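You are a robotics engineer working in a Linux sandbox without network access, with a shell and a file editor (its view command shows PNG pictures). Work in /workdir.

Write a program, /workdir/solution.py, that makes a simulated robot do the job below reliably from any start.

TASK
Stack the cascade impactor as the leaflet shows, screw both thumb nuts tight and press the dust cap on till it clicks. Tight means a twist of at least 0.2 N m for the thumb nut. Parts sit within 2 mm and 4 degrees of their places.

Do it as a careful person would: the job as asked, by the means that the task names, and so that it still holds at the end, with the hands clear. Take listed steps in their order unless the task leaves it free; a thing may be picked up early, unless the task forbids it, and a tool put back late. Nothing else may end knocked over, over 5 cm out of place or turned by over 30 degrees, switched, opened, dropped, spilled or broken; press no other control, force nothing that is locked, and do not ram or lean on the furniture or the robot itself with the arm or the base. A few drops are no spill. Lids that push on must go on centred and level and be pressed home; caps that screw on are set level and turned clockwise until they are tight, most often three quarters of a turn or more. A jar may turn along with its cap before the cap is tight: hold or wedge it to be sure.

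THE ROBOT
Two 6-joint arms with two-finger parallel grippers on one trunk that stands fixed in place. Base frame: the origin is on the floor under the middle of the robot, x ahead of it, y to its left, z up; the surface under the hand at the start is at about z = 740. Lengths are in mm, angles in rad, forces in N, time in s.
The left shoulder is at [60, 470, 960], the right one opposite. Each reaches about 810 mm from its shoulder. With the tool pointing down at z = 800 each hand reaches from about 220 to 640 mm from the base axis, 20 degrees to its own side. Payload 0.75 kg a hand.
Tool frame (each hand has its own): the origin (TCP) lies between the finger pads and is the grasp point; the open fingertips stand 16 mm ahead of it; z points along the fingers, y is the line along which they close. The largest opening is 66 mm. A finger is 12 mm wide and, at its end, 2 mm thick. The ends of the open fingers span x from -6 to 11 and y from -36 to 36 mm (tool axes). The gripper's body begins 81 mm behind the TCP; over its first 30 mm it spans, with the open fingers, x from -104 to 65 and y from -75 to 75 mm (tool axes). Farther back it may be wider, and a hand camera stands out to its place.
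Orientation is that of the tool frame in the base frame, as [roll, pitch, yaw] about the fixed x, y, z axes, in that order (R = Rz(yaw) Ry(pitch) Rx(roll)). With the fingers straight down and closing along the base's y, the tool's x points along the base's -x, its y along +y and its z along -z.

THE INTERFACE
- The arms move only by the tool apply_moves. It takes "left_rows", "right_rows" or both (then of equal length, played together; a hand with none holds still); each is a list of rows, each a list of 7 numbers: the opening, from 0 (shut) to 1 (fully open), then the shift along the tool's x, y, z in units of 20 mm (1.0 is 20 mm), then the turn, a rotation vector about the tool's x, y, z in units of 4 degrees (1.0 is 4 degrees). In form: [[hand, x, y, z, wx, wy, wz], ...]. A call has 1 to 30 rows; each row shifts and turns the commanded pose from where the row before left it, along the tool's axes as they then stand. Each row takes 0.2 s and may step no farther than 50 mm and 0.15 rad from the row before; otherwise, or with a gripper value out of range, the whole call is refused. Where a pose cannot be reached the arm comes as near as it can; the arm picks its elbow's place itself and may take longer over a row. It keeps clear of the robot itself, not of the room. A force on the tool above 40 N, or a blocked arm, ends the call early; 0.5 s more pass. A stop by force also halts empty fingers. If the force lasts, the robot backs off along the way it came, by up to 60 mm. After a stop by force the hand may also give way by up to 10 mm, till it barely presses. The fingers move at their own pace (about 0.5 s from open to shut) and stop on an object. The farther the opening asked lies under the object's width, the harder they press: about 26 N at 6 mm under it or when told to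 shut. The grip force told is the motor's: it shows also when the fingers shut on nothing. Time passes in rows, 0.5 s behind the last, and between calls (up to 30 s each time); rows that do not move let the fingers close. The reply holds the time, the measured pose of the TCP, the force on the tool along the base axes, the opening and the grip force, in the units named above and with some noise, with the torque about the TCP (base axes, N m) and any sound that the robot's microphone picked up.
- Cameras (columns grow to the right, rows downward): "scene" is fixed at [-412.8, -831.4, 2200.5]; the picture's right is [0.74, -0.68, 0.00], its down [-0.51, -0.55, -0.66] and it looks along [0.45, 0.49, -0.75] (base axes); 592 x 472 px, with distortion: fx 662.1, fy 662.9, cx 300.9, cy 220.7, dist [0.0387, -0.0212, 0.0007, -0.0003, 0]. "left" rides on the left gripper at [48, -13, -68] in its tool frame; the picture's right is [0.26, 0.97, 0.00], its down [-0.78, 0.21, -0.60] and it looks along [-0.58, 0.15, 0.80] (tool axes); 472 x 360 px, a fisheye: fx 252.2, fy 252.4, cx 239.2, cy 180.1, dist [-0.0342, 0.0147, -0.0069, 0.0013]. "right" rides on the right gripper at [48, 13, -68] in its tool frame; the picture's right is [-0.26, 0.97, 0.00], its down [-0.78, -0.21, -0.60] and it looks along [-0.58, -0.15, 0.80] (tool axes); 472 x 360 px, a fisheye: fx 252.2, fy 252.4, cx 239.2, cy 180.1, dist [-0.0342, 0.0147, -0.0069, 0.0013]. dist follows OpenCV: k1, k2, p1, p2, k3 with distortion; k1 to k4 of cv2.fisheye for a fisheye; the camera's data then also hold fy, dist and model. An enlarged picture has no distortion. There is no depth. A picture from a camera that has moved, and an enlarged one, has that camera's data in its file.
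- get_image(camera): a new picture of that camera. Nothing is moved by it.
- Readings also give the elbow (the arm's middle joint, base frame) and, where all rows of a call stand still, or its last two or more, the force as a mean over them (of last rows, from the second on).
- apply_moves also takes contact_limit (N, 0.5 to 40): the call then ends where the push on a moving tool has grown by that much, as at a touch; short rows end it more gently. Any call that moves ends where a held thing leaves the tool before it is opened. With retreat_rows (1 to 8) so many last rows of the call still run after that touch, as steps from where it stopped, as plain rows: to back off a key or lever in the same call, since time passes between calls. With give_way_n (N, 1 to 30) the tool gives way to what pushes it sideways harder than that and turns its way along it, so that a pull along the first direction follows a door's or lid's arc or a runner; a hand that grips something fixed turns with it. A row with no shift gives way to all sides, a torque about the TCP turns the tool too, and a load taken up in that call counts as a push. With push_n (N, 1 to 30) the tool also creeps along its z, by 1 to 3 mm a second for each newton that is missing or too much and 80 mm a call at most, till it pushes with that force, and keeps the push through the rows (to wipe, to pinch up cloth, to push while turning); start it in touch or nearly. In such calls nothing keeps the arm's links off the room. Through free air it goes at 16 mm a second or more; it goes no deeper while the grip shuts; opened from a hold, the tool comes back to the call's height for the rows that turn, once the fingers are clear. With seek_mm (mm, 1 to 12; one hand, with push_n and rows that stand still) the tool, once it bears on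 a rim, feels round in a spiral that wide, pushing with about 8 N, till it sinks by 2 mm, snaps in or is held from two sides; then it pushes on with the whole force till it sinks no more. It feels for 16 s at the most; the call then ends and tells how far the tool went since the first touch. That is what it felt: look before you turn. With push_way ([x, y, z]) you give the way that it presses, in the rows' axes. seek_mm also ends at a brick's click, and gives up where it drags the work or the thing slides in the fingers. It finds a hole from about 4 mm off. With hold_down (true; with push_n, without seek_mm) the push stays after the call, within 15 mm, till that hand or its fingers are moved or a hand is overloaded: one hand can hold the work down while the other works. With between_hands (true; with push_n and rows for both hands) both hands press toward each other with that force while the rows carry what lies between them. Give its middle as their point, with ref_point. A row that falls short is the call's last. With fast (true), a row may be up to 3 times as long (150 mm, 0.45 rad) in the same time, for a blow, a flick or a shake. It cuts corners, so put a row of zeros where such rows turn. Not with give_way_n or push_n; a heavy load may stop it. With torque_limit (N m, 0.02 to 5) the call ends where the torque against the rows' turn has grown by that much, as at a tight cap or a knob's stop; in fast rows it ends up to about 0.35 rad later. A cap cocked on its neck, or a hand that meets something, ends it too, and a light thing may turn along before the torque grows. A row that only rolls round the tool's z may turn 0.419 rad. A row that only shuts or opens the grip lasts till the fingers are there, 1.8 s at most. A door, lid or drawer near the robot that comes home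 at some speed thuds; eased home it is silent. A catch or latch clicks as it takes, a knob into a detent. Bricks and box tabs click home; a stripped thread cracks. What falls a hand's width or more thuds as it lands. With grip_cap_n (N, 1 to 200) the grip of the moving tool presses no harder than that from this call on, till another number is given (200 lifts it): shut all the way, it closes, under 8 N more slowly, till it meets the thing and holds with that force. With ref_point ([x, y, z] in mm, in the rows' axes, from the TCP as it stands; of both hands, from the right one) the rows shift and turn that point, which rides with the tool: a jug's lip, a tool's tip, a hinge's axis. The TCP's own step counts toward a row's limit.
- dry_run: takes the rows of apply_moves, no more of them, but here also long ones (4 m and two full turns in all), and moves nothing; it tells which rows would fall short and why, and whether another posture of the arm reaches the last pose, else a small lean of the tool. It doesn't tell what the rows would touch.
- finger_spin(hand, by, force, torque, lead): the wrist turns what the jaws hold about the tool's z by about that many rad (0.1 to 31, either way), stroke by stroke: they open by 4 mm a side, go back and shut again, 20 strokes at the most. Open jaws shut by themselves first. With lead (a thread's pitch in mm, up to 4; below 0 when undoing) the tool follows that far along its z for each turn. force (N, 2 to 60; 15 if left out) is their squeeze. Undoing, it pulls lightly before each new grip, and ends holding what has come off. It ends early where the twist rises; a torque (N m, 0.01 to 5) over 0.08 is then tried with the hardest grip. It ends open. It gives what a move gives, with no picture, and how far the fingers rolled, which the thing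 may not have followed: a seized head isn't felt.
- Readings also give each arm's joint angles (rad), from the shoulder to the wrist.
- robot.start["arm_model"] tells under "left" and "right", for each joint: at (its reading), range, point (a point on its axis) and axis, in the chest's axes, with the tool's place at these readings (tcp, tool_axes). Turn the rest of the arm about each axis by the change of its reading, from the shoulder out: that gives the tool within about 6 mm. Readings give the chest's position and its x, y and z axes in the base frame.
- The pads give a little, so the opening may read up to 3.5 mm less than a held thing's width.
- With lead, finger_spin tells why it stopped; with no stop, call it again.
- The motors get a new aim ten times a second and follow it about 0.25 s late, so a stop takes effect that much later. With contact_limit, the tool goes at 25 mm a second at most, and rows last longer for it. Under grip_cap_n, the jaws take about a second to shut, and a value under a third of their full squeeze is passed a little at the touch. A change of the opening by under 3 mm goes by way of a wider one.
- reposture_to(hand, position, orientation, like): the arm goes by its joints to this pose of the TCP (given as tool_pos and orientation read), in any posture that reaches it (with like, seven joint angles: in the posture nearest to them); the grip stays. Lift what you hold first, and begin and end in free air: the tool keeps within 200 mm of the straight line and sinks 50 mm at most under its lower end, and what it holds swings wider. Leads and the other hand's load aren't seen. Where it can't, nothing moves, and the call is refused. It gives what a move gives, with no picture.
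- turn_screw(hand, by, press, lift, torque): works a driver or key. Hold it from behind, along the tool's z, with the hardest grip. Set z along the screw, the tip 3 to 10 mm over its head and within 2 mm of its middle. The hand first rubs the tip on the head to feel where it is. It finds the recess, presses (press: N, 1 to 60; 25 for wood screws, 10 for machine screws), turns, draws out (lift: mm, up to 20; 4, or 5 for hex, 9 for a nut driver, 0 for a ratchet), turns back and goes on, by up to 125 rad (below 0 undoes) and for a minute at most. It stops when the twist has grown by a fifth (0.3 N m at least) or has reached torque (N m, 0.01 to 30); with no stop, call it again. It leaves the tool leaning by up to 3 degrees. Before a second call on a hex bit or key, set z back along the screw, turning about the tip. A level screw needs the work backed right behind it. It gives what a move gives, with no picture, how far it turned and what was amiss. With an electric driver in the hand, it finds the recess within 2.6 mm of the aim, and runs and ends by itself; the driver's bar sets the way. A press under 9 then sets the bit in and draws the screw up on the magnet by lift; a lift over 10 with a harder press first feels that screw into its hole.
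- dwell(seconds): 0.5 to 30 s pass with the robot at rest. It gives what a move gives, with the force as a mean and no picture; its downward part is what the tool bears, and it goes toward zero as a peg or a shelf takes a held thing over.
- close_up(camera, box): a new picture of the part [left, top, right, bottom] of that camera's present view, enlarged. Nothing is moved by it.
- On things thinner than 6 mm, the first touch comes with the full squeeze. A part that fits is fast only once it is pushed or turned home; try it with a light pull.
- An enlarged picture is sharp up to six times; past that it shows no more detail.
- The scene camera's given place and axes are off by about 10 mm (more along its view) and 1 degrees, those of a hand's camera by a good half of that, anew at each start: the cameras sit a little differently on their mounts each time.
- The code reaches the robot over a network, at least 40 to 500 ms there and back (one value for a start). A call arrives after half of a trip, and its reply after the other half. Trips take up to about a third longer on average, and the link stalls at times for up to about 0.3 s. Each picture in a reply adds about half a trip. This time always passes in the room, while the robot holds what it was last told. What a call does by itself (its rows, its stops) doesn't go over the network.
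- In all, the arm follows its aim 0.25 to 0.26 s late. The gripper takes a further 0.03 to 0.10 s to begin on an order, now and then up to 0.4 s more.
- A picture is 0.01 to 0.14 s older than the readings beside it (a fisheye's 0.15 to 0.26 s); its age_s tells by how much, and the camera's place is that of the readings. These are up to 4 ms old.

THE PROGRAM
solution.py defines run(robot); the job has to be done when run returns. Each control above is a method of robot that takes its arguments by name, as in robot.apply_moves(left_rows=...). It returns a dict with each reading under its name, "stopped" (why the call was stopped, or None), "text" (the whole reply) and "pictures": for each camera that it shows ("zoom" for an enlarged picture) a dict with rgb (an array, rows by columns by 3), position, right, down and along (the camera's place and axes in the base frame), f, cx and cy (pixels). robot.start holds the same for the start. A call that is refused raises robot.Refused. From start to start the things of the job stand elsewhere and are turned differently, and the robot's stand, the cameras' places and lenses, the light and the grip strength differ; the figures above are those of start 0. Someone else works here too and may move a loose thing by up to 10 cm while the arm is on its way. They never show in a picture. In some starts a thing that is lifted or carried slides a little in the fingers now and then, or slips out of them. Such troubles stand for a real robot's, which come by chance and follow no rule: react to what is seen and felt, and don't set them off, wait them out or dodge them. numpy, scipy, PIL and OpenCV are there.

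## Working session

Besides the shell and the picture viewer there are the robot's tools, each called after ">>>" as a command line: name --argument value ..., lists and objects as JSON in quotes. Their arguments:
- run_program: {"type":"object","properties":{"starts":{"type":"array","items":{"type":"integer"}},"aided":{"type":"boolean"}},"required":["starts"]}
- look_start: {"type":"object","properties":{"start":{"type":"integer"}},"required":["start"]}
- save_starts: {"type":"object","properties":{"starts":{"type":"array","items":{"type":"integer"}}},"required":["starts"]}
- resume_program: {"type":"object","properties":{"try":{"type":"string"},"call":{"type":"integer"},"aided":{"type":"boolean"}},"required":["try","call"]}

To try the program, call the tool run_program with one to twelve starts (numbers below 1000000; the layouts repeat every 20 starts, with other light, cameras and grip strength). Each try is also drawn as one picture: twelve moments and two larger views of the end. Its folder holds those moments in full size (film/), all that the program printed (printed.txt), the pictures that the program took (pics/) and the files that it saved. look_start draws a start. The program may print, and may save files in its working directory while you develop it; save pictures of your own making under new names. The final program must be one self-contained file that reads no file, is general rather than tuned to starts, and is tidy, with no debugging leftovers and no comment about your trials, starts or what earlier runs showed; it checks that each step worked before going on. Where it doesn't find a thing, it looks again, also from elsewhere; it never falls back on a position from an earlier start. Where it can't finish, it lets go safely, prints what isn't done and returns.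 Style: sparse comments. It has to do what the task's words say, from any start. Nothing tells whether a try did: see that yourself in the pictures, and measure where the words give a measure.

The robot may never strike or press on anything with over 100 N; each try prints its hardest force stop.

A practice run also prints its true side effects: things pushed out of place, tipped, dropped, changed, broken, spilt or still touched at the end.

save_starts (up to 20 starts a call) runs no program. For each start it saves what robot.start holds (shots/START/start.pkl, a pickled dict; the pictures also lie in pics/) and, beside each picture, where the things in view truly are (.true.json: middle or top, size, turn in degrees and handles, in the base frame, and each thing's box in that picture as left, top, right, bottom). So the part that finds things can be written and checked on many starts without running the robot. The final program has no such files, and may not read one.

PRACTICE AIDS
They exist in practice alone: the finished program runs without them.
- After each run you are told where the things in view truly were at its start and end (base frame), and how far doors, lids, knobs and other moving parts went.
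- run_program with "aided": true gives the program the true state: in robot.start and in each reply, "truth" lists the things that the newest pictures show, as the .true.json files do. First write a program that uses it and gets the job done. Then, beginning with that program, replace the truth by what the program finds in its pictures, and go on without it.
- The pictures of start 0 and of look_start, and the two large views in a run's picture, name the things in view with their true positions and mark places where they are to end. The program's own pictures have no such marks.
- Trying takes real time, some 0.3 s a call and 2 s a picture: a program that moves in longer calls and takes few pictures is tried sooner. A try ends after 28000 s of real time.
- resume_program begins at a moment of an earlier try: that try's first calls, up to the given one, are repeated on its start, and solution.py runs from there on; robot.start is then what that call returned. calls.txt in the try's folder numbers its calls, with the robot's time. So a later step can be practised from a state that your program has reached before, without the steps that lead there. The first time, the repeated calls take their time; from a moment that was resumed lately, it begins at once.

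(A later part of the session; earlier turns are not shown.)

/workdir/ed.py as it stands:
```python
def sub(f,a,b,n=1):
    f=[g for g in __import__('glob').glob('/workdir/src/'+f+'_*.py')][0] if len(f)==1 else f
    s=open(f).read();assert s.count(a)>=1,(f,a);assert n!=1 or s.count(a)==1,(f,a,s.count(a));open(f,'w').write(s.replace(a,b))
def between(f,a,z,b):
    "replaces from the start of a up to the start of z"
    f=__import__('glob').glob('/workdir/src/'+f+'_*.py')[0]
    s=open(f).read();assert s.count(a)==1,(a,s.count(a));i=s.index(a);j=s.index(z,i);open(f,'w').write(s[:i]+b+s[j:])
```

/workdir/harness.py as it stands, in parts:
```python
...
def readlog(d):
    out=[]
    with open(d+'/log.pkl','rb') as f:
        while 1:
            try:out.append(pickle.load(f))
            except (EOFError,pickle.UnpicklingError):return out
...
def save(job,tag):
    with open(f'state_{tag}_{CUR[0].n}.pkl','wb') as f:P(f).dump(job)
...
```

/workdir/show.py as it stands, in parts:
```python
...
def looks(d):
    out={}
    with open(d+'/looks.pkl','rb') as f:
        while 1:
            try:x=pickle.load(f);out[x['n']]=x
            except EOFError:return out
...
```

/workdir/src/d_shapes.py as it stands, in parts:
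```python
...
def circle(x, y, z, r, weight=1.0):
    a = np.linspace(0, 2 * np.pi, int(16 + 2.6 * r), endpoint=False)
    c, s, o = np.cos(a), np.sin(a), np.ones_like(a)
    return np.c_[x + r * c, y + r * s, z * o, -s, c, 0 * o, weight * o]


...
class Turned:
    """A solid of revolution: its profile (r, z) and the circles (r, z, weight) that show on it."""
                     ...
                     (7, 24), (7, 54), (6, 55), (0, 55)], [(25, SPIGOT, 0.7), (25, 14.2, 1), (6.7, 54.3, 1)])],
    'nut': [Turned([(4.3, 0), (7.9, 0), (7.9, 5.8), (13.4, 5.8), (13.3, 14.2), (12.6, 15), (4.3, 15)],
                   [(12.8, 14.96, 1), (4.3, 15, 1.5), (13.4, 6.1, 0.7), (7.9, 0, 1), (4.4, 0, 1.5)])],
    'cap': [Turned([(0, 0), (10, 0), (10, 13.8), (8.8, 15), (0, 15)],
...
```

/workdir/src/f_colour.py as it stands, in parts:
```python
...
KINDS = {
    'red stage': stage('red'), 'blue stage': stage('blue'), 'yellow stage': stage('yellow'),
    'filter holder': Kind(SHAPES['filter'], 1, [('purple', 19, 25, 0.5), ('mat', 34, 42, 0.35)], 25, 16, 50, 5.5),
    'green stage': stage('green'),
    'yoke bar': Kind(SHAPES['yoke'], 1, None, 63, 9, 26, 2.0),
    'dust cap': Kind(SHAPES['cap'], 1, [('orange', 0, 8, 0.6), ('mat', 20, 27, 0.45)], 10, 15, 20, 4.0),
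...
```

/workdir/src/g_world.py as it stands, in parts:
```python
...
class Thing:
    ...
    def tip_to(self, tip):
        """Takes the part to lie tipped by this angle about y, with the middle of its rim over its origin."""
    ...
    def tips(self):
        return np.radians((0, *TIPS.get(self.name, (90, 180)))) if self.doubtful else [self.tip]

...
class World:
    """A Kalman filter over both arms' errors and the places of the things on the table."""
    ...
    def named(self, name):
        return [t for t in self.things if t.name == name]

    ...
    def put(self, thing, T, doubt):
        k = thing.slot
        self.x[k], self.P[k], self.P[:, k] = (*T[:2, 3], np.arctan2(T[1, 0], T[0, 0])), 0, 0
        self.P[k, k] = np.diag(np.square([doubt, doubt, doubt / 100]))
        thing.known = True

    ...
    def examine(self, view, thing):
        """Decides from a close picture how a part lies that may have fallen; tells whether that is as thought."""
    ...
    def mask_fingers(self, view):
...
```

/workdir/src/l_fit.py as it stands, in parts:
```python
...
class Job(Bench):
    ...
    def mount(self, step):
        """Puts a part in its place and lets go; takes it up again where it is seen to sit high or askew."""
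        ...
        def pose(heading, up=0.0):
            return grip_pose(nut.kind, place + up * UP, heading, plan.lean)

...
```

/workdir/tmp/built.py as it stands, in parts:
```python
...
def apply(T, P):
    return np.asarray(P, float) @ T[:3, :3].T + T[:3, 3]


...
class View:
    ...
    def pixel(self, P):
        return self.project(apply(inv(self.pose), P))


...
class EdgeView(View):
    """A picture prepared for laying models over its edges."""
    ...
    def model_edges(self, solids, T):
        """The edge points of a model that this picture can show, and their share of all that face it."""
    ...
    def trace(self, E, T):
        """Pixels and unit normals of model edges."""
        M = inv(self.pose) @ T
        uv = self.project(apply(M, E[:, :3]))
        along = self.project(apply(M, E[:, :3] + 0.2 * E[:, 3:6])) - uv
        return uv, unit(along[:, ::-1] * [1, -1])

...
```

```bash
cd /workdir && cat src/l_fit.py
```

```text
from k_job import *
from harness import save  # dev

STROKE_STEP, THREAD_LEAD = np.radians(7.5), 1.25 / (2 * np.pi)
NUT_RUN, STRAIGHT = 7.0, 1.2
TRIES = 7
# Shifts of the tool (y outward) for a second view of a peg, best first.
SECOND_LOOKS = [(0, 45, -55), (20, 45, -35), (20, 35, -15), (30, 0, -45), (-25, 0, -25), (30, 0, -10)]


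class Job(Bench):
    """Builds the impactor step by step."""

    def __init__(self, robot):
        super().__init__(robot)
        self.done, self.part = 0, None
        self.mounted = False

    def watch_base(self, hand):
        self.world.unsettle(self.world.base, 0.7)
        if hand.look(self.world.base):
            return True
        self.world.unsettle(self.world.base, 3.0)
        note('BASE NOT SEEN')  # dev
        return self.world.confirm(hand.view, self.world.base)

    def find_base(self, hand):
        if not self.watch_base(hand):
            raise Setback('the base is not where it was')
        return hand.view

    def sight(self, step, views, solids):
        """A part's seat as these of the base's solids alone show it in the pictures, and whether they showed."""
        world, seen = self.world, False
        T, slack = world.pose(world.base), spread((1.0, 1.0, 0.5), (0.0003, 0.0003, 0.007))
        for view in views:
            view.pose = world.camera(view)
            world.block(view, world.base, solids)
            fit = view.fit(solids, T, slack, widths=(4, 3, 2, 1.5, 1, 1))
            note('sight', round(fit.match, 2), fit.points, difference(fit.pose, world.pose(world.base)) * [1, 1, 1, 1e3, 1e3, 1e3])  # dev
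            if fit.match > 0.38:
                T, seen = fit.pose, True
                slack = np.linalg.inv(np.linalg.inv(slack) + fit.information) + spread(0.2, 0.0003)
        return T @ frame(None, (step.along, 0, step.level)), seen

    def come_near(self, step, put):
        """Brings the load beside its place; gives the pictures taken there, for a peg from two sides."""
        hand, arm, views = put.hand, put.hand.arm, []

        def near():
            return approach(hand.carrying(self.seat(step), put), step, hand)

        if step.entry != SPIGOT:
            cloud = hand.cloud(arm.gap, arm.load, arm.grip)
            for x, y, z in SECOND_LOOKS:
                far = near() @ frame(None, (x, y * arm.outward, z))
                if hand.rate([far, near()], cloud, least=7.0)[0] < 9:
                    hand.travel(far)
                    views += [hand.view for seen in [self.watch_base(hand)] if seen]
                    break
        hand.travel(near())
        if not self.watch_base(hand) and not views:
            raise Setback('the base is not where it was')
        if rate_delivery(hand.carrying(self.seat(step), put), step, hand, 0.3, 0.0)[0] == np.inf:
            raise Setback(f'the {step.name} has slid too far in the fingers')
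        if arm.pose[2, 3] < near()[2, 3] - 4:
            arm.glide(near())
        return views + [hand.view]

    def lower(self, put, seat, start, end):
        """Lines the load up just above `start` and lowers it to `end`; tells how high above the seat it stays."""
        hand, arm = put.hand, put.hand.arm
        G = hand.carrying(seat, put)
        arm.glide(backed(G, 0, start + 2.5))
        arm.settle(backed(G, 0, start + 2.5), np.array([0.6, 0.6, 2.0]))
        note('above', difference(arm.pose, G) * [1, 1, 1, 1e3, 1e3, 1e3], arm.force)  # dev
        arm.glide(backed(G, 0, end), 2.0)
        note('down', difference(arm.pose, G) * [1, 1, 1, 1e3, 1e3, 1e3], arm.force)  # dev
        return (arm.pose @ arm.grip)[2, 3] - seat[2, 3]

    def stack(self, step, put):
        """Sets a ring into the one below. Rings have play, so each is drawn toward the base's axis."""
        hand, arm, world = put.hand, put.hand.arm, self.world
        views = self.come_near(step, put)
        for _ in range(4):
            arm.glide(backed(hand.carrying(self.seat(step), put), 0, step.entry + 9), 6.0)
            self.watch_base(hand)
            views.append(hand.view)
            mouth, seen = self.sight(step, views, world.rings[-1:] or world.rigid)
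            if not seen:
                raise Setback('the top of the stack is not in sight')
            to_axis = difference(self.sight(step, views, world.rigid)[0], mouth) * [1, 1, 0, 0, 0, 0]
            height = self.lower(put, nudge(mouth, np.clip(to_axis, -0.6, 0.6)), step.entry, -1)
            if height < step.entry - 1.3:
                centred = hand.carrying(nudge(mouth, np.clip(to_axis, -1.5, 1.5)), put)
                arm.settle(backed(centred, 0, height - 0.5), np.array([0.9, 0.9, 4.0]), 2)
                note('centred', to_axis[:2], difference(arm.pose, centred)[:3])  # dev
                return
            views = []
        raise Setback(f'the {step.name} does not go in')

    def slip_over(self, step, put, pegs):
        """Brings the load down over pegs: (solids, height at which the load meets them, how far it must go on)."""
        hand, arm = put.hand, put.hand.arm
        for ahead in (0, 0, 1.5, -1.5):
            views, shift = self.come_near(step, put), frame(None, ahead * rot_z(put.heading)[:, 0])
            seats = [shift @ self.sight(step, views, solids)[0] for solids, _, _ in pegs]
            arm.glide(backed(hand.carrying(seats[0], put), 0, step.entry + 8))
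            if all(self.lower(put, seat, top, top - depth - 5.5) < top - depth for seat, (_, top, depth) in zip(seats, pegs)):
                return seats[-1]
            arm.glide(backed(hand.carrying(seats[0], put), 0, TUBE_TOP + 10 - step.level), 3.0)
        raise Setback(f'the {step.name} does not go on')

    def insert(self, step, put):
        tube = self.world.rings[-1:]
        if step.name == 'yoke bar':
            seat = self.slip_over(step, put, [(tube, step.entry, 3), (RODS, ROD_TOP - step.level, 3)])
            put.hand.arm.glide(backed(put.hand.carrying(seat, put), 0, 1), 3.0)
        elif step.name == 'thumb nut':
            self.slip_over(step, put, [([RODS[step.along > 0]], step.entry, 2.2)])
        elif step.name == 'dust cap':
            self.slip_over(step, put, [(tube, step.entry, 4)])
        else:
            self.stack(step, put)

    def mount(self, step):
        """Puts a part in its place and lets go; takes it up again where it is seen to sit high or askew."""
        put = self.fetch(step)
        hand, arm = put.hand, put.hand.arm
        self.part = arm.load
        for other in self.hands:
            other.arm.clicked = False
        for _ in range(3):
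            self.insert(step, put)
            away = backed(hand.carrying(self.seat(step), put), 60 * (step.entry == SPIGOT), step.entry + 14)
            self.mounted = True
            hand.release()
            self.watch_base(hand)
            seen = hand.between_fingers(self.part, arm.grip)
            if seen is None:
                raise Setback(f'the {step.name} is not seen in its place')
            T = arm.pose @ seen
            x, y, z = (inv(self.seat(step)) @ T)[:3, 3] - NUT_RUN * (step.name == 'thumb nut') * UP
            note('seat', (inv(self.seat(step)) @ T)[:3, 3], np.degrees(T[:2, 2]))  # dev
            if z < 2 + 1.5 * (step.name == 'dust cap') and np.hypot(x, y) < 4.5 and tilt(T) < 0.02 + 0.8 / self.part.kind.radius:
                arm.glide(away, 8.0)
                return
            hand.close_on(self.part, T)
            self.mounted = False
            arm.glide(backed(arm.pose, 0, step.entry + 12), 3.0)
            hand.look()
        raise Setback(f'the {step.name} does not sit in its place')

    def strokes(self, step):
        """The hand, lean and run of headings (clockwise) that turn a nut best."""
        kind, place, found = KINDS[step.name], self.seat(step)[:3, 3], []
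        headings = -STROKE_STEP * np.arange(round(2 * np.pi / STROKE_STEP))
        for hand, lean in itertools.product(self.hands, np.radians((0, 10, 20, 30, 40))):
            cloud = hand.cloud(kind.width + 9)
            poses = [grip_pose(kind, place, heading, lean) for heading in headings]
            rated = 2 * [hand.rate([backed(G, 0, 29), G], cloud) for G in poses]
            for count, k in itertools.product((7, 10, 13, 17, 21), range(len(headings))):
                costs, postures = zip(*rated[k:k + count])
                if max(costs) < np.inf and np.abs(np.diff(postures, axis=0)).max() < 3 * STROKE_STEP:
                    cost = np.mean(costs) + 8 * lean + 50 / count
                    found.append(Grasp(cost, hand, headings[k] + headings[:count], lean, postures[0]))
        if not found:
            raise Setback('no hand can turn the thumb nut')
        return cheapest(found)[0]

    def screw(self, step):
        plan, nut = self.strokes(step), self.part
        hand, arm, headings = plan.hand, plan.hand.arm, plan.heading
        first = headings[0]
        note('screw', arm.side, np.degrees([plan.lean, headings[0], headings[-1]]))  # dev
        self.make_room(hand)
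        place = home = self.seat(step)[:3, 3] + NUT_RUN * UP

        def pose(heading, up=0.0):
            return grip_pose(nut.kind, place + up * UP, heading, plan.lean)

        def find():
            self.find_base(hand)
            expected = frame(None, np.r_[self.seat(step)[:2, 3], place[2]])
            seen = hand.between_fingers(nut, inv(arm.pose) @ expected)
            if seen is None:
                raise Setback('the thumb nut is not seen on its stud')
            seen = (arm.pose @ seen)[:3, 3]
            note('nut', seen - self.seat(step)[:3, 3], seen - home, arm.trim * 1e3)  # dev
            # Aim a little toward where the nut first stood, or the loose base wanders with the strokes.
            return seen + np.clip(0.3 * (home - seen), -1, 1) * [1, 1, 0]

        arm.opening = nut.kind.width + 9
        hand.travel(pose(first, 22))
        place, snug, proofs = find(), False, 0
        for _ in range(int(16 * np.pi / np.ptp(headings)) + 8):
            arm.resync()
            arm.settle(pose(first), np.array([0.8, 0.8, 1.5]), 3)
            if snug:
                twist = hand.wring(nut, [pose(first - a) for a in np.radians(np.arange(0, 43, 3))])
                snug, proofs = twist > SNUG - 0.06, (proofs + 1) * (twist > TIGHT)
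            else:
                low = place[2] - self.seat(step)[2, 3] < 2.2
                snug = hand.turn(nut, [pose(h, (h - first) * THREAD_LEAD) for h in headings[1:]], low)
            hand.loosen(nut)
            if proofs == 2:
                arm.glide(backed(arm.pose, 0, 25))
                return
            turned = (first + 0.5 - heading_of(arm.pose)) % (2 * np.pi) - 0.5
            arm.sweep([pose(first - a) for a in np.linspace(turned, 0, int(abs(turned) / STROKE_STEP) + 3)])
            place = find()
        raise Setback('the thumb nut does not get tight')

    def press_home(self, step):
        """Pushes on the cap with the shut fingers till it clicks."""
        puts = cheapest(puts[0] for puts in self.ways_in(step))
        if not puts:
            raise Setback('no hand can press the dust cap')
        put, cap = puts[0], self.part
        hand, arm, R = put.hand, put.hand.arm, leaning(put.heading, put.lean)
        tip = np.array([FINGER[0, 2] if put.lean else PAD[0], 0, FINGERTIP])

        def touch(up):
            return frame(R, self.seat(step)[:3, 3] + (cap.kind.height + up) * UP - R @ tip)

        self.make_room(hand)
        hand.travel(touch(14))
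        self.find_base(hand)
        arm.opening = 4.0
        arm.glide(touch(5))
        arm.settle(touch(5), np.array([0.8, 0.8, 2.0]))
        arm.glide(touch(0), 2.0)
        q, point = arm.q, apply(arm.pose, tip)
        for force in range(8, 57, 4):
            arm.press(q, point, force)
            note('press', force, arm.force, arm.pose[:3, 3] - self.world.tool(arm.side, q)[:3, 3], arm.clicked)  # dev
            if arm.force[2] > (12 if any(h.arm.clicked for h in self.hands) else 31):
                break
        arm.press(arm.q, point, 0)
        arm.glide(touch(20))
        if not any(h.arm.clicked for h in self.hands):
            raise Setback('the dust cap does not click')

    def side_views(self):
        """Pictures of the stack from two directions."""
        def stand(hand, heading, lean):
            R = leaning(heading, lean)
            return frame(R, self.seat(STEPS[5])[:3, 3] - R @ apply(self.world.mount[hand.arm.side], (0, 0, 185)))

        def drawback(a, b):
            return a.cost + b.cost + 6 * np.cos(a.heading - b.heading) ** 2 + (a.hand is not b.hand)

        options, views = [], []
        for hand, heading, lean in itertools.product(self.hands, np.radians(range(0, 360, 15)), np.radians((12, 30))):
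            cost, q = hand.rate(2 * [stand(hand, heading, lean)], hand.cloud(FULL_GAP), least=15.0)
            options.append(Grasp(cost - lean, hand, heading, lean, q))
        for _, hand, heading, lean, *_ in min(itertools.combinations(cheapest(options), 2), key=lambda two: drawback(*two), default=()):
            self.make_room(hand)
            hand.arm.opening = FULL_GAP
            hand.travel(stand(hand, heading, lean))
            views.append(self.find_base(hand))
        return views

    def draw_in(self, step, rings, offset):
        """Takes a ring of the stack lightly between the fingers and moves it back by this offset."""
        for put in cheapest(puts[0] for puts in self.ways_in(step, (57, 66, 75)))[:1]:
            hand, arm, kind = put.hand, put.hand.arm, KINDS[step.name]
            note('draw', step.name, arm.side, np.degrees([put.heading, put.lean]))  # dev
            self.make_room(hand)
            arm.opening = kind.width + 6
            hand.travel(backed(grip_pose(kind, self.seat(step)[:3, 3], put.heading, put.lean), 62, 0))
            place = self.sight(step, [self.find_base(hand)], rings)[0][:3, 3]
            there, home = (grip_pose(kind, place - share * offset, put.heading, put.lean) for share in (0, 1))
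            arm.settle(backed(there, 28, 0), np.array([1.0, 1.0, 2.0]), 3)
            arm.settle(there, np.array([1.0, 1.0, 2.0]), 2)
            home = nudge(home, difference(arm.pose, there) * np.r_[0, 0, 1, 1, 1, 1])
            arm.opening = kind.width - 2.5
            arm.play()
            arm.settle(home, np.array([0.6, 0.6, 3.0]), 3)
            note('drawn', difference(arm.pose, home)[:3], arm.gap)  # dev
            for room in (1, 5):
                arm.opening = kind.width + room
                arm.play()
            arm.glide(backed(arm.pose, 60, 0), 6.0)

    def straighten(self):
        """Rings have play and wander as the base is jolted; those that stand out are drawn back to the axis."""
        world = self.world
        for _ in range(3):
            views = self.side_views()
            groups = [world.rings[k - 1:k + 2] for k in range(1, 9)]
            axis, *places = (self.sight(STEPS[0], views, solids)[0][:3, 3] * [1, 1, 0] for solids in (world.rigid, *groups))
            k = np.linalg.norm(places - axis, axis=1).argmax()
            note('bow', *(places - axis)[:, :2])  # dev
            if np.linalg.norm(places[k] - axis) < STRAIGHT:
                return
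            self.draw_in(STEPS[k + 1], groups[k], places[k] - axis)

    def recover(self):
        """Empties the hands, draws them back and looks at the whole table again."""
        for hand in self.hands:
            if hand.goal is not None:
                hand.shunned += (hand.goal,)
            hand.back_out()
            if hand.arm.load:
                self.put_aside(hand)
        self.make_room()
        for hand in self.hands:
            hand.arm.trim = np.zeros(6)
            hand.arm.reposture(hand.arm.rest)
        for thing in self.world.things:
            thing.loose = not thing.built_in
        on_table = self.world.review(self.tour())
        if self.mounted:
            self.part.loose = self.part in on_table
            self.mounted = not self.part.loose

    def assemble(self, step):
        if not self.mounted:
            self.mount(step)
        if step.name == 'thumb nut':
            self.screw(step)
        elif step.name == 'dust cap':
            self.press_home(step)
        self.world.build_in(self.part, (step.along, 0, step.level))
        self.mounted = False

    def persist(self, action, *arguments):
        """Does something, after a setback anew; tells whether it worked."""
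        for hand in self.hands:
            hand.shunned = ()
        for attempt in range(TRIES):
            try:
                if attempt and self.world.leaflet is not None:
                    self.recover()
                action(*arguments)
                return True
            except (Setback, self.robot.Refused) as trouble:
                print(f'Setback: {trouble}')
                note('SETBACK', trouble)  # dev
                save(self, 'x')  # dev
        return False

    def withdraw(self):
        for hand in self.hands:
            try:
                if hand.arm.load:
                    hand.back_out()
                    self.put_aside(hand)
                hand.park()
            except (Setback, self.robot.Refused) as trouble:
                print(trouble)

    def work(self):
        save(self, 0)  # dev
        while self.done < len(STEPS) and self.persist(self.assemble, STEPS[self.done]):
            self.done += 1
            save(self, self.done)  # dev
            if self.done == len(STEPS):
                self.persist(self.push_back)
            if self.world.yoke:
                self.persist(self.straighten)
        self.withdraw()


def run(robot):
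    job = Job(robot)
    if job.persist(job.prepare):
        job.work()
    left = ', '.join(step.name for step in STEPS[job.done:])
    print(f'Not done: {left}.' if left else 'The impactor is stacked, both nuts are tight and the cap is on.')
```

```bash
cd /workdir && cat harness.py && cat tmp/ex.py && cat build.py && cat tmp/mock.py && cat sm.py
```

```text
import pickle,time
class Logged:
    def __init__(self,robot):
        self._r=robot;self.start=robot.start;self.Refused=robot.Refused;self.n=0;CUR[0]=self;self._f=open('log.pkl','wb')
        self._put(dict(n=0,name='start',kw={},r=dict(robot.start)))
    def _put(self,d):
        d['wall']=time.time();pickle.dump(d,self._f);self._f.flush()
    def __getattr__(self,name):
        if name.startswith('_'):raise AttributeError(name)
        fn=getattr(self._r,name)
        def call(**kw):
            r=fn(**kw);self.n+=1
            self._put(dict(n=self.n,name=name,kw=kw,r=dict(r)))
            return r
        return call
def readlog(d):
    out=[]
    with open(d+'/log.pkl','rb') as f:
        while 1:
            try:out.append(pickle.load(f))
            except (EOFError,pickle.UnpicklingError):return out
CUR=[None]
def note(*a,view=None,hand=None):
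    import numpy as np
    r=CUR[0]
    if r is None:
        print(*a);return
    with np.printoptions(precision=1,suppress=True,linewidth=220):
        with open('out.txt','a') as f:print(r.n,*a,file=f)
    if view is not None:
        w=hand.world
        with open('looks.pkl','ab') as f:
            pickle.dump(dict(n=r.n,side=view.side,q=view.q,gap=view.gap,pose=view.pose,mount=w.mount[view.side],
              things=[(t.name,w.pose(t)) for t in w.on_table()],stack=[(getattr(s,'name',None),s.pose) for s in w.base.solids[4:]],
              load=(hand.arm.load.name,hand.arm.grip) if hand.arm.load else None),f)
class P(pickle.Pickler):
    def persistent_id(self,o):return 'robot' if isinstance(o,Logged) else None
def save(job,tag):
    with open(f'state_{tag}_{CUR[0].n}.pkl','wb') as f:P(f).dump(job)
def restore(path,robot=None):
    u=pickle.Unpickler(open(path,'rb'));u.persistent_load=lambda pid:robot
    return u.load()
# examine() on the hover pictures of logged picks
import sys,glob,re;sys.path[:0]=['/workdir/src','/workdir']
from harness import *
from l_fit import *
import g_world
from show import looks
out=[];g_world.note=lambda *a:out.append(a)
for run in sys.argv[1:]:
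    d='runs/'+run;L=readlog(d);K=looks(d);name=None
    for l in open(d+'/out.txt'):
        w=l.split()
        if w[1]=='==':name=' '.join(w[2:4])
        if w[1]=='look' and name:
            n=int(w[0]);k=K[n];W=World();W.mount[k['side']]=k['mount'];th=W.named(name)[0]
            if '[]' in l:
                v=EdgeView(L[n]['r']['pictures'][k['side']]);v.side,v.q,v.gap=k['side'],k['q'],k['gap'];W.mask_fingers(v);v.pose=k['pose']
                p=apply(v.pose@inv(k['mount']),(0,0,60));T=min((T for nm,T in k['things'] if nm==name),key=lambda T:np.linalg.norm(T[:3,3]-p))
                W.put(th,T,2);th.doubtful=True;t0=time.time();W.examine(v,th);f=out[-1][2]
                tr=min(L[n]['r']['truth'],key=lambda t:np.linalg.norm(T[:3,3]-t['centre']))
                best={t:max(m for tt,y,m in f if tt==t) for t,_,_ in f};print(n,name[:6],'t',tr['tilt'],best,'WRONG' if abs(np.degrees(th.tip)-tr['tilt'])>15 else '')
            name=None
# build.py [dev]: joins src/*.py into one self-contained solution.py
import glob,re,sys,ast
head='''"""Stacks the cascade impactor, screws both thumb nuts tight and presses the dust cap home.

The hand cameras find the parts by colour and refine them by laying edge models over the pictures. One Kalman
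filter holds the parts' places together with the errors of both arms. Each step is checked by sight or touch;
after a setback the robot empties its hands, looks over the table again and repeats the step.
"""
import itertools
from collections import namedtuple
from contextlib import suppress

import cv2
import numpy as np
from scipy.spatial.transform import Rotation
'''
titles=dict(a='Geometry',b='Cameras',c='Kinematics',d='Shapes',e='Edge fitting',f='Colours',g='The world',h='Arm control',i='Collision checks',j='Hands',k='Fetching parts',l='Assembly')
out=head
for f in sorted(glob.glob('/workdir/src/?_*.py')):
    lines=[l for l in open(f).read().split('\n') if not l.rstrip().endswith('# dev') and not re.match(r'(from|import) ',l)]
    out+=f"\n\n# {titles[f.split('/')[-1][0]]}\n\n"+'\n'.join(lines).strip('\n')+'\n'
tree=ast.parse(out);open('/workdir/tmp/built.py','w').write(out)
import builtins,collections
used=collections.Counter(n.id for n in ast.walk(tree) if isinstance(n,ast.Name) and isinstance(n.ctx,ast.Load))
attrs=collections.Counter(n.attr for n in ast.walk(tree) if isinstance(n,ast.Attribute) and isinstance(n.ctx,ast.Load))
defs={n.name for n in ast.walk(tree) if isinstance(n,(ast.FunctionDef,ast.ClassDef))}
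stores={n.id for n in ast.walk(tree) if isinstance(n,ast.Name) and isinstance(n.ctx,ast.Store)}|{n.attr for n in ast.walk(tree) if isinstance(n,ast.Attribute) and isinstance(n.ctx,ast.Store)}
print('unused:',sorted(n for n in defs|stores if not used[n] and not attrs[n] and n not in('_','run','__init__')))
g={};exec(compile(out,'solution','exec'),g)
import dis,types
def walk(c):
    for i in dis.get_instructions(c):
        if i.opname=='LOAD_GLOBAL' and i.argval not in g and not hasattr(builtins,i.argval):print('UNDEFINED',c.co_name,i.argval)
    loads={i.argval for i in dis.get_instructions(c) if 'LOAD' in i.opname and isinstance(i.argval,str)}|{x for i in dis.get_instructions(c) if 'FAST' in i.opname and isinstance(i.argval,tuple) for x in i.argval}
    for v in c.co_varnames:
        if v not in loads and v not in c.co_cellvars and v[0] not in '_.' and v not in('self','eye','P','D','reach'):print('unused local',c.co_name,v)
    for k in c.co_consts:
        if isinstance(k,types.CodeType):walk(k)
walk(compile(out,'solution','exec'))
print(out.count('\n'),'lines; long:',[i+1 for i,l in enumerate(out.split('\n')) if len(l)>130])
if 'install' in sys.argv:open('/workdir/solution.py','w').write(out)
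# control-flow test with an ideal robot and perfect sight, on true layouts with random arm errors
import sys;sys.path[:0]=['/workdir','/workdir/tmp']
from pl import *
import l_fit,j_hand,g_world,k_job
LOG=[]
for m in (l_fit,j_hand,g_world,k_job):m.note=lambda *a,**k:LOG.append(a)
l_fit.save=lambda *a:None
class V:
    carried=[];blockers=[]
    def fit(s,so,T,*a,**k):return Fit(T,np.eye(6),np.zeros(6),.8,1,100)
def look(s,*f):
    s.view=V();s.view.side,s.view.q=s.arm.side,s.arm.q;s.arm.robot.pics+=1;return True
Hand.look=look
def bf(s,t,e):
    j=s.arm.robot.job;st=STEPS[j.done]
    return inv(s.arm.pose)@j.seat(st)@frame(None,(0,0,max(7-s.arm.robot.turn*.2,0)*('nut' in st.name)))
Hand.between_fingers=bf
World.review=lambda s,v:None;Bench.tour=lambda s:[]
class Robot:
    Refused=KeyError
    def __init__(s,job):
        s.job=job;s.T={h.arm.side:forward(h.arm.side,h.arm.q) for h in job.hands};s.turn=0;s.t=0;s.pics=0;s.low=99
    def reply(s,side,gap):
        arm=s.job.hands[side=='right'].arm;q=inverse(side,s.T[side],arm.aim,-.2);q=q+(q+arm.trim-arm.aim_for(q));T=forward(side,q)
        st=STEPS[min(s.job.done,13)];w=KINDS[st.name].width
        w=next((k for k in (w,50,27,26,20) if abs(gap+10-k)<.1),0)
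        if 'nut' in st.name and s.job.mounted:s.turn+=bool(w)*abs(difference(T,forward(side,arm.q))[5])
        else:s.turn=0
        return {side+'_orientation':Rotation.from_matrix(T[:3,:3]).as_euler('xyz'),side+'_tool_pos':T[:3,3],side+'_joint angles':np.insert(q*arm.signs,2,0),
          side+'_finger_gap':max(gap,w-1),side+'_ft_force':[0,0,15],side+'_ft_torque':[0,0,.4*(s.turn>36 and w>0)],'heard':'snap','stopped':None}
    def apply_moves(s,**k):
        (key,rows),=k.items();side=key[:-5];assert len(rows)<=30
        for r in rows:s.T[side]=s.T[side]@frame(rot(np.array(r[4:])*ROW_TURN),np.array(r[1:4])*20)
        s.t+=.2*len(rows)+.9
        return s.reply(side,rows[-1][0]*66)
    def reposture_to(s,hand,position,orientation,like):
        s.T[hand]=frame(Rotation.from_euler('xyz',orientation).as_matrix(),position);s.t+=1.2
        return s.reply(hand,s.job.hands[hand=='right'].arm.opening)
af=Arm.aim_for;Arm.aim_for=lambda s,q,way=0:af(s,q)
for k in map(int,sys.argv[1:]):
    job=make(k%20);R=job.robot=Robot(job);W=job.world;t0=time.time();LOG.clear();g=np.random.default_rng(k)
    if k>=20:
        W.x[:56]=g.normal(size=56)*np.tile(ARM_ERRORS,2)*.6;W.leaflet[:2,3]+=g.normal(size=2)*3
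    b0=W.x[W.base.slot].copy()
    for h in job.hands:h.arm.robot=R;h.arm.reposture(h.arm.rest)
    print(k,end=' ');job.work();print('done',job.done,'t',round(R.t),'pics',R.pics,'cpu',round(time.time()-t0),'picks',sum(a[0]=='==' for a in LOG),'sights',sum(a[0]=='sight' for a in LOG),(W.x[W.base.slot]-b0).round(1),flush=True)
# sm.py RUN : short summary of each try of a run
import sys,glob,re
from harness import readlog
for d in sorted(glob.glob(f'/workdir/runs/{sys.argv[1]}*'),key=lambda d:int(d.split('start')[-1])):
    try:o=open(d+'/out.txt').read().split('\n')
    except Exception as e:print(d,e);continue
    L=readlog(d);c=lambda k:sum(k in l for l in o)
    print('##',d.split('/')[-1],'calls',len(L),'wall %.0f'%(L[-1]['wall']-L[0]['wall']),'picks',c(' == '),'downs',c(' down '),'seats',c(' seat '),'wrings',c(' wring '),[(x['n'],x['r']['heard']) for x in L if x['r'].get('heard')])
    for l in o:
        if re.search('SETBACK|STOP|BASE NOT|review|found',l):print('  ',re.sub(r"review .* lost",'lost',l)[:170])
```

```bash
cd /workdir && export OMP_NUM_THREADS=1 && time python tmp/ex.py 024_start11 024_start14 2>&1 | tail -50; df -h /workdir | tail -1; du -sh runs
```

```text
32 filter t 0 {0: 0.75, 90: 0.15, 180: 0.55} 
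54 collec t 0 {0: 0.7, 90: 0.2, 180: 0.45} 
78 blue s t 0 {0: 0.74, 90: 0.26, 180: 0.42} 
111 collec t 0 {0: 0.72, 90: 0.24, 180: 0.47} 
130 green  t 0 {0: 0.78, 90: 0.24, 180: 0.48} 
157 collec t 0 {0: 0.67, 90: 0.2, 180: 0.54} 
190 yellow t 0 {0: 0.77, 90: 0.25, 180: 0.51} 
207 yellow t 0 {0: 0.71, 90: 0.21, 180: 0.6} 
233 collec t 0 {0: 0.68, 90: 0.21, 180: 0.47} 
261 red st t 0 {0: 0.88, 90: 0.18, 180: 0.56} 
277 red st t 0 {0: 0.81, 90: 0.26, 180: 0.56} 
300 inlet  t 0 {0: 0.76, 90: 0.42, 114: 0.29} 
325 yoke b t 0 {0: 0.84} 
354 thumb  t 0 {0: 0.89, 46: 0.66, 90: 0.42, 180: 0.43} 
397 thumb  t 180 {0: 0.54, 46: 0.47, 90: 0.41, 180: 0.57} 
67 filter t 0 {0: 0.75, 90: 0.15, 180: 0.49} 
91 collec t 0 {0: 0.67, 90: 0.26, 180: 0.53} 
120 blue s t 0 {0: 0.89, 90: 0.25, 180: 0.67} 
138 blue s t 0 {0: 0.8, 90: 0.26, 180: 0.29} 
162 collec t 0 {0: 0.77, 90: 0.26, 180: 0.54} 
189 green  t 0 {0: 0.76, 90: 0.18, 180: 0.6} 
215 collec t 0 {0: 0.69, 90: 0.14, 180: 0.4} 
238 yellow t 0 {0: 0.74, 90: 0.22, 180: 0.62} 
259 collec t 0 {0: 0.84, 90: 0.19, 180: 0.63} 
278 collec t 0 {0: 0.71, 90: 0.24, 180: 0.56} 
304 red st t 0 {0: 0.81, 90: 0.23, 180: 0.32} 
325 inlet  t 0 {0: 0.76, 90: 0.31, 114: 0.33} 
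351 yoke b t 0 {0: 0.82} 
381 thumb  t 0 {0: 0.85, 46: 0.44, 90: 0.54, 180: 0.4} 
/dev/vda        252G  7.8G   74G  10% /
6.2G	runs
real	0m10.244s
user	0m8.114s
sys	0m0.432s
```

```bash
cd /workdir && export OMP_NUM_THREADS=1 && cat show.py && python tmp/ex.py 024_start3 024_start7 024_start15 024_start19 2>&1 | grep -E "thumb|dust|WRONG"; ls runs | tail -14
```

```text
# show.py RUN n1 n2 ... [-r raw] [-s scale] [-c cols] [-g gain] [-b l,t,r,b]
import sys;sys.path.insert(0,'/workdir')
from dev import *
from harness import *
from l_fit import *
def looks(d):
    out={}
    with open(d+'/looks.pkl','rb') as f:
        while 1:
            try:x=pickle.load(f);out[x['n']]=x
            except EOFError:return out
def rundir(k):return sorted(glob.glob(f'/workdir/runs/{k}*'))[0] if not os.path.isdir(f'/workdir/runs/{k}') else f'/workdir/runs/{k}'
def items(k):
    it=[]
    for name,T in k['things']:
        so=list(KINDS[name].solids)
        if name=='base':so+=[Placed(KINDS[n].solids,P) for n,(_,P) in zip([s.name for s in STEPS],k['stack'])]
        it.append((so,T))
    if k['load']:it.append((KINDS[k['load'][0]].solids,k['pose']@inv(k['mount'])@k['load'][1]))
    return it
def draw(v,it,scale,gain):
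    im=cv2.resize((255*(v.rgb/255.)**(1/gain)).astype(np.uint8),None,fx=scale,fy=scale,interpolation=cv2.INTER_CUBIC)
    base=list(v.blockers)
    for so,T in it:
        v.blockers=base+[(s,inv(v.pose)@U) for s,U in it if s is not so]
        E=v.model_edges(so,T)[0]
        for p in v.trace(E,T)[0]:
            x,y=np.round((p+.5)*scale-.5).astype(int);im[y:y+1+(scale>2),x:x+1+(scale>2)]=(255,0,255) if so is not it[-1][0] else (255,255,0)
    return im
if __name__=='__main__':
    a=sys.argv[1:];o=dict(s=1.5,c=2,g=1.2,b=None);raw='-r' in a
    if raw:a.remove('-r')
    for k in list(o):
        if '-'+k in a:i=a.index('-'+k);o[k]=eval(a[i+1]);del a[i:i+2]
    d=rundir(a[0]);L=readlog(d);K=looks(d) if os.path.exists(d+'/looks.pkl') else {};ims=[]
    for n in map(int,a[1:]):
        v=EdgeView(list(L[n]['r']['pictures'].values())[0]);it=[]
        if (n in K or n-1 in K) and not raw:
            k=K.get(n) or K[n-1];v.pose=k['pose'];v.blockers=[([SolidFingers(k['gap'])],inv(k['mount']))];it=items(k)
        im=draw(v,it,o['s'],o['g'])
        if o['b']:l,t,r,b=[int(x*o['s']) for x in o['b']];im=im[t:b,l:r].copy()
        cv2.putText(im,str(n),(5,18),0,.6,(255,255,0),2);ims.append(im)
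    grid(ims,o['c'],'/workdir/tmp/a.png')
372 thumb  t 0 {0: 0.85, 46: 0.62, 90: 0.38, 180: 0.38} 
550 thumb  t 0 {0: 0.77, 46: 0.45, 90: 0.48, 180: 0.41} 
860 dust c t 0 {0: 0.87, 90: 0.58, 180: 0.69} 
327 thumb  t 0 {0: 0.8, 46: 0.49, 90: 0.39, 180: 0.45} 
657 thumb  t 0 {0: 0.83, 46: 0.41, 90: 0.5, 180: 0.4} 
849 dust c t 0 {0: 0.88, 90: 0.59, 180: 0.66} 
352 thumb  t 0 {0: 0.83, 46: 0.45, 90: 0.34, 180: 0.35} 
573 thumb  t 0 {0: 0.82, 46: 0.5, 90: 0.48, 180: 0.41} 
828 dust c t 0 {0: 0.87, 90: 0.55, 180: 0.73} 
340 thumb  t 0 {0: 0.83, 46: 0.4, 90: 0.34, 180: 0.35} 
602 thumb  t 0 {0: 0.85, 46: 0.41, 90: 0.54, 180: 0.38} 
879 dust c t 0 {0: 0.89, 90: 0.6, 180: 0.73} 
022_start0
023_start0
024_start10
024_start11
024_start13
024_start14
024_start15
024_start16
024_start18
024_start19
024_start2
024_start3
024_start5
024_start7
```

```bash
cd /workdir && export OMP_NUM_THREADS=1 && cat > tmp/ex2.py <<'E'
import sys;sys.path[:0]=['/workdir/src','/workdir']
from harness import *
from l_fit import *
import g_world
from show import looks
from PIL import Image
def draw(v,solids,T,z=6,half=45):
    c=v.pixel(T[:3,3]+[0,0,7]).astype(int);im=np.pad(v.rgb,((half,half),(half,half),(0,0)))[c[1]:c[1]+2*half,c[0]:c[0]+2*half]
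    im=cv2.resize(im,None,fx=z,fy=z,interpolation=cv2.INTER_CUBIC)
    if solids:
        E=v.model_edges(solids,T)[0];uv,_=v.trace(E,T)
        for p in (uv-c+half+.5)*z:cv2.circle(im,tuple(p.astype(int).tolist()),1,(255,0,0),-1)
    return im
if __name__=='__main__':
  d='runs/'+sys.argv[1];L=readlog(d);K=looks(d);name=sys.argv[2];rows=[]
  for n in map(int,sys.argv[3:]):
    k=K[n];W=World();W.mount[k['side']]=k['mount'];th=W.named(name)[0]
    v=EdgeView(L[n]['r']['pictures'][k['side']]);v.side,v.q,v.gap=k['side'],k['q'],k['gap'];W.mask_fingers(v);v.pose=k['pose']
    p=apply(v.pose@inv(k['mount']),(0,0,60));T=min((T for nm,T in k['things'] if nm==name),key=lambda T:np.linalg.norm(T[:3,3]-p))
    half=45 if KINDS[name].radius<20 else 90;z=270//(2*half)+1
    row=[draw(v,None,T,z,half)];th.doubtful=True
    for tip in th.tips():
        th.doubtful=False;th.tip_to(tip);W.put(th,T,2);W.examine(v,th);row.append(draw(v,th.solids,W.pose(th),z,half))
    rows.append(np.hstack(row))
  Image.fromarray(np.vstack(rows)).save('tmp/a.png')
E
python tmp/ex2.py 024_start11 'thumb nut' 354 397 399
```

```text
examine thumb nut [(0, 0, 0.89)]
examine thumb nut [(46, 86, 0.6), (46, 59, 0.66), (46, 47, 0.59)]
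examine thumb nut [(90, 151, 0.31), (90, -20, 0.25), (90, -41, 0.42)]
examine thumb nut [(180, 0, 0.43)]
examine thumb nut [(0, 0, 0.54)]
examine thumb nut [(46, 10, 0.47), (46, 30, 0.37), (46, -19, 0.38)]
examine thumb nut [(90, 133, 0.41), (90, -74, 0.2), (90, 15, 0.34)]
examine thumb nut [(180, 0, 0.57)]
examine thumb nut [(0, 0, 0.4)]
examine thumb nut [(46, -30, 0.39), (46, 73, 0.34), (46, 17, 0.39)]
examine thumb nut [(90, 109, 0.26), (90, -63, 0.2), (90, -85, 0.34)]
examine thumb nut [(180, 0, 0.54)]
```

View /workdir/tmp/a.png

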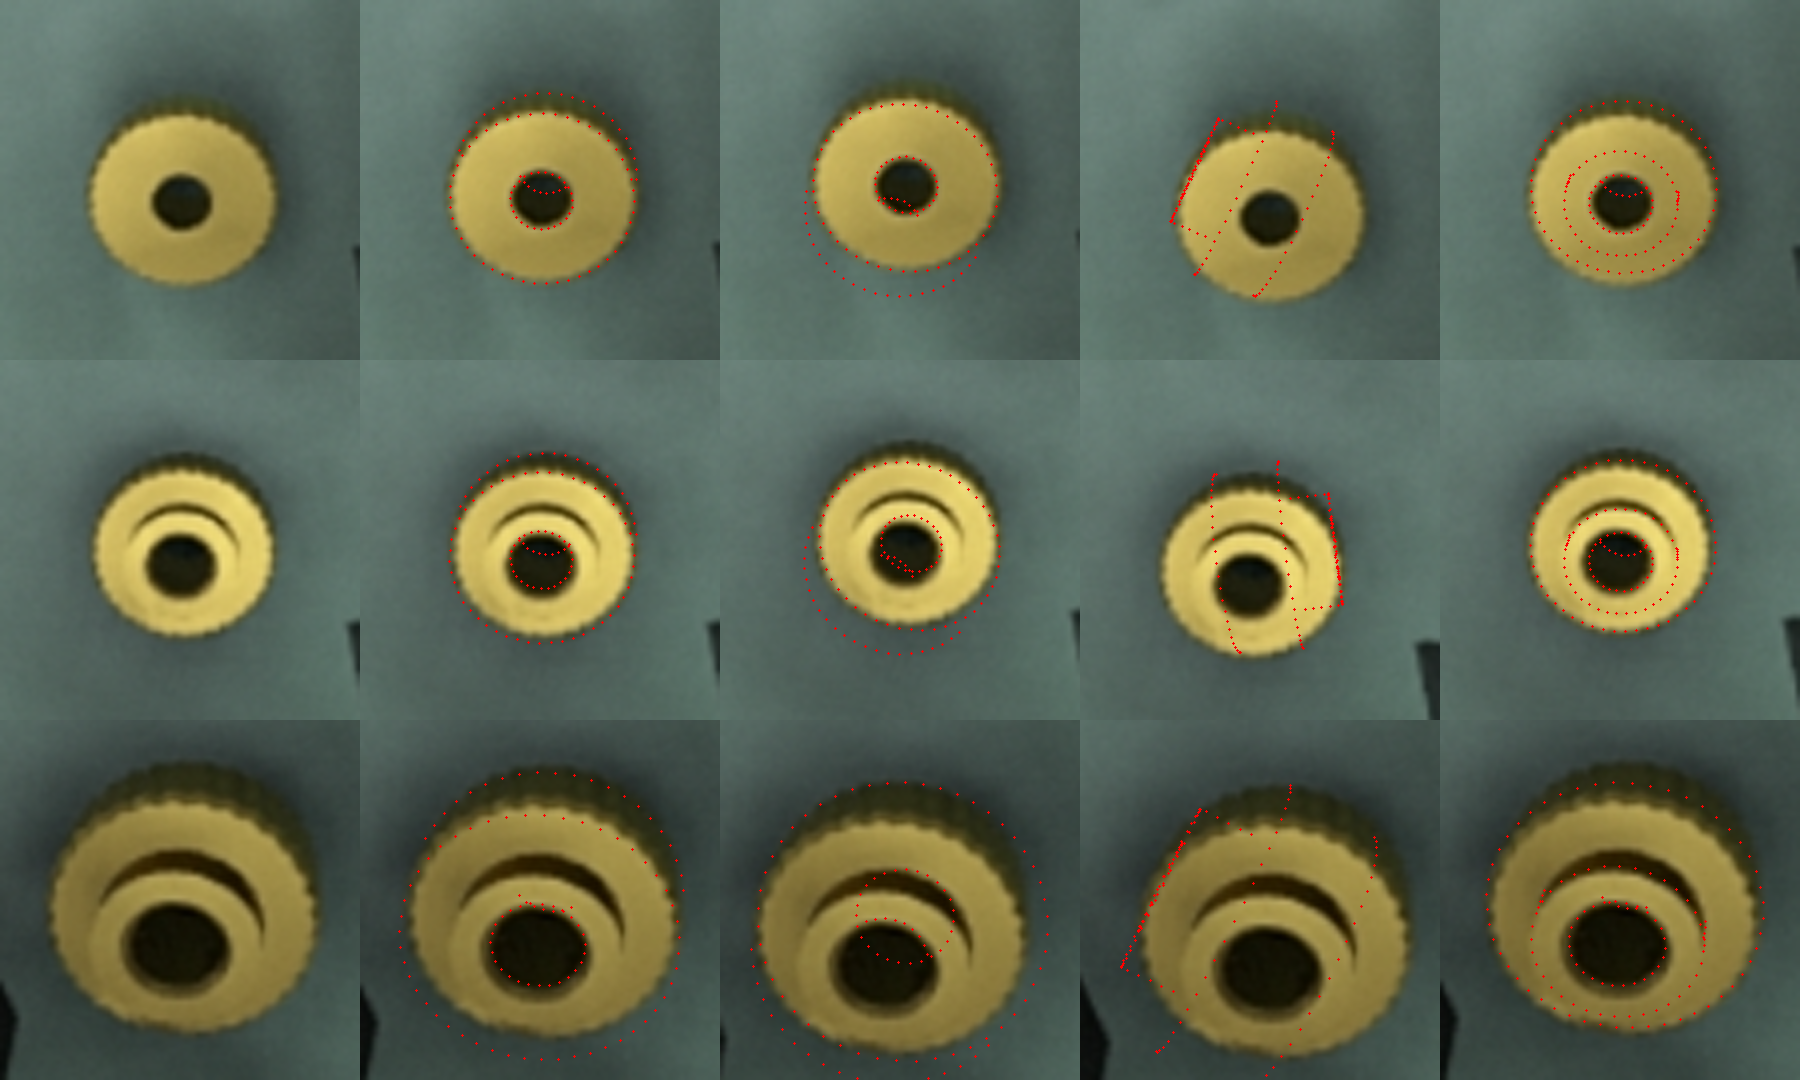

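```bash
cd /workdir && export OMP_NUM_THREADS=1 && python - <<'E'
from ed import *
sub('d',"""[Turned([(4.3, 0), (7.9, 0), (7.9, 5.8), (13.4, 5.8), (13.3, 14.2), (12.6, 15), (4.3, 15)],
                   [(12.8, 14.96, 1), (4.3, 15, 1.5), (13.4, 6.1, 0.7), (7.9, 0, 1), (4.4, 0, 1.5)])],""",
"""[Turned([(4.3, 0), (7.9, 0), (7.9, 5.8), (13.4, 5.8), (13.3, 14.2), (12.6, 15), (4.3, 15)],
                   [(12.8, 14.96, 1), (4.3, 15, 1.5), (13.4, 6.1, 0.7), (8, 5.7, 0.5), (7.9, 0, 1), (4.8, 0, 2.5)])],""")
E
python tmp/ex2.py 024_start11 'thumb nut' 354 397 399;  python tmp/ex.py 024_start3 024_start7 024_start15 024_start19 2>&1 | grep -E "thumb|WRONG"; python - <<'E'
import sys;sys.path[:0]=['/workdir/src','/workdir']
from harness import *
L=readlog('runs/024_start11')
print(L[397]['r']['truth'][:3]); print(L[398]['r'].keys()); print(len(L[398]['r'].get('truth',[])))
E
```

```text
examine thumb nut [(0, 0, 0.96)]
examine thumb nut [(46, 62, 0.7), (46, 71, 0.69), (46, 47, 0.63)]
examine thumb nut [(90, -40, 0.41), (90, 151, 0.27), (90, -20, 0.22)]
examine thumb nut [(180, 0, 0.35)]
examine thumb nut [(0, 0, 0.58)]
examine thumb nut [(46, 7, 0.43), (46, 30, 0.41), (46, 47, 0.43)]
examine thumb nut [(90, 134, 0.47), (90, -73, 0.18), (90, -80, 0.48)]
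examine thumb nut [(180, 0, 0.74)]
examine thumb nut [(0, 0, 0.42)]
examine thumb nut [(46, 3, 0.38), (46, 13, 0.38), (46, 31, 0.4)]
examine thumb nut [(90, -83, 0.39), (90, 126, 0.25), (90, 109, 0.22)]
examine thumb nut [(180, 0, 0.66)]
372 thumb  t 0 {0: 0.9, 46: 0.69, 90: 0.43, 180: 0.32} 
550 thumb  t 0 {0: 0.77, 46: 0.48, 90: 0.45, 180: 0.34} 
327 thumb  t 0 {0: 0.8, 46: 0.5, 90: 0.31, 180: 0.4} 
657 thumb  t 0 {0: 0.83, 46: 0.44, 90: 0.5, 180: 0.37} 
352 thumb  t 0 {0: 0.85, 46: 0.51, 90: 0.34, 180: 0.3} 
573 thumb  t 0 {0: 0.82, 46: 0.46, 90: 0.56, 180: 0.38} 
340 thumb  t 0 {0: 0.86, 46: 0.48, 90: 0.34, 180: 0.3} 
602 thumb  t 0 {0: 0.85, 46: 0.46, 90: 0.54, 180: 0.34} 
[{'name': 'impactor base', 'centre': [391.0, -24.0, 834.0], 'size': [140.0, 90.0, 189.0], 'yaw': -72.0, 'tilt': 0, 'foot_top_z': [740.0, 929.0]}, {'name': 'filter holder', 'centre': [391.0, -24.0, 783.0], 'size': [50.0, 50.0, 16.0], 'yaw': 75.0, 'tilt': 0, 'foot_top_z': [775.0, 791.0]}, {'name': 'collection plate', 'centre': [392.0, -24.0, 794.0], 'size': [50.0, 50.0, 16.0], 'yaw': 93.0, 'tilt': 0, 'foot_top_z': [786.0, 802.0]}]
dict_keys(['stopped', 'text', 'time_s', 'left_tool_pos', 'left_orientation', 'left_ft_force', 'left_ft_torque', 'left_finger_gap', 'left_finger_force', 'left_joint angles', 'left_elbow', 'right_tool_pos', 'right_orientation', 'right_ft_force', 'right_ft_torque', 'right_finger_gap', 'right_finger_force', 'right_joint angles', 'right_elbow', "right joints allow a turn about the tool's z of", 'chest position', 'chest axes', 'truth', 'pictures'])
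16
```

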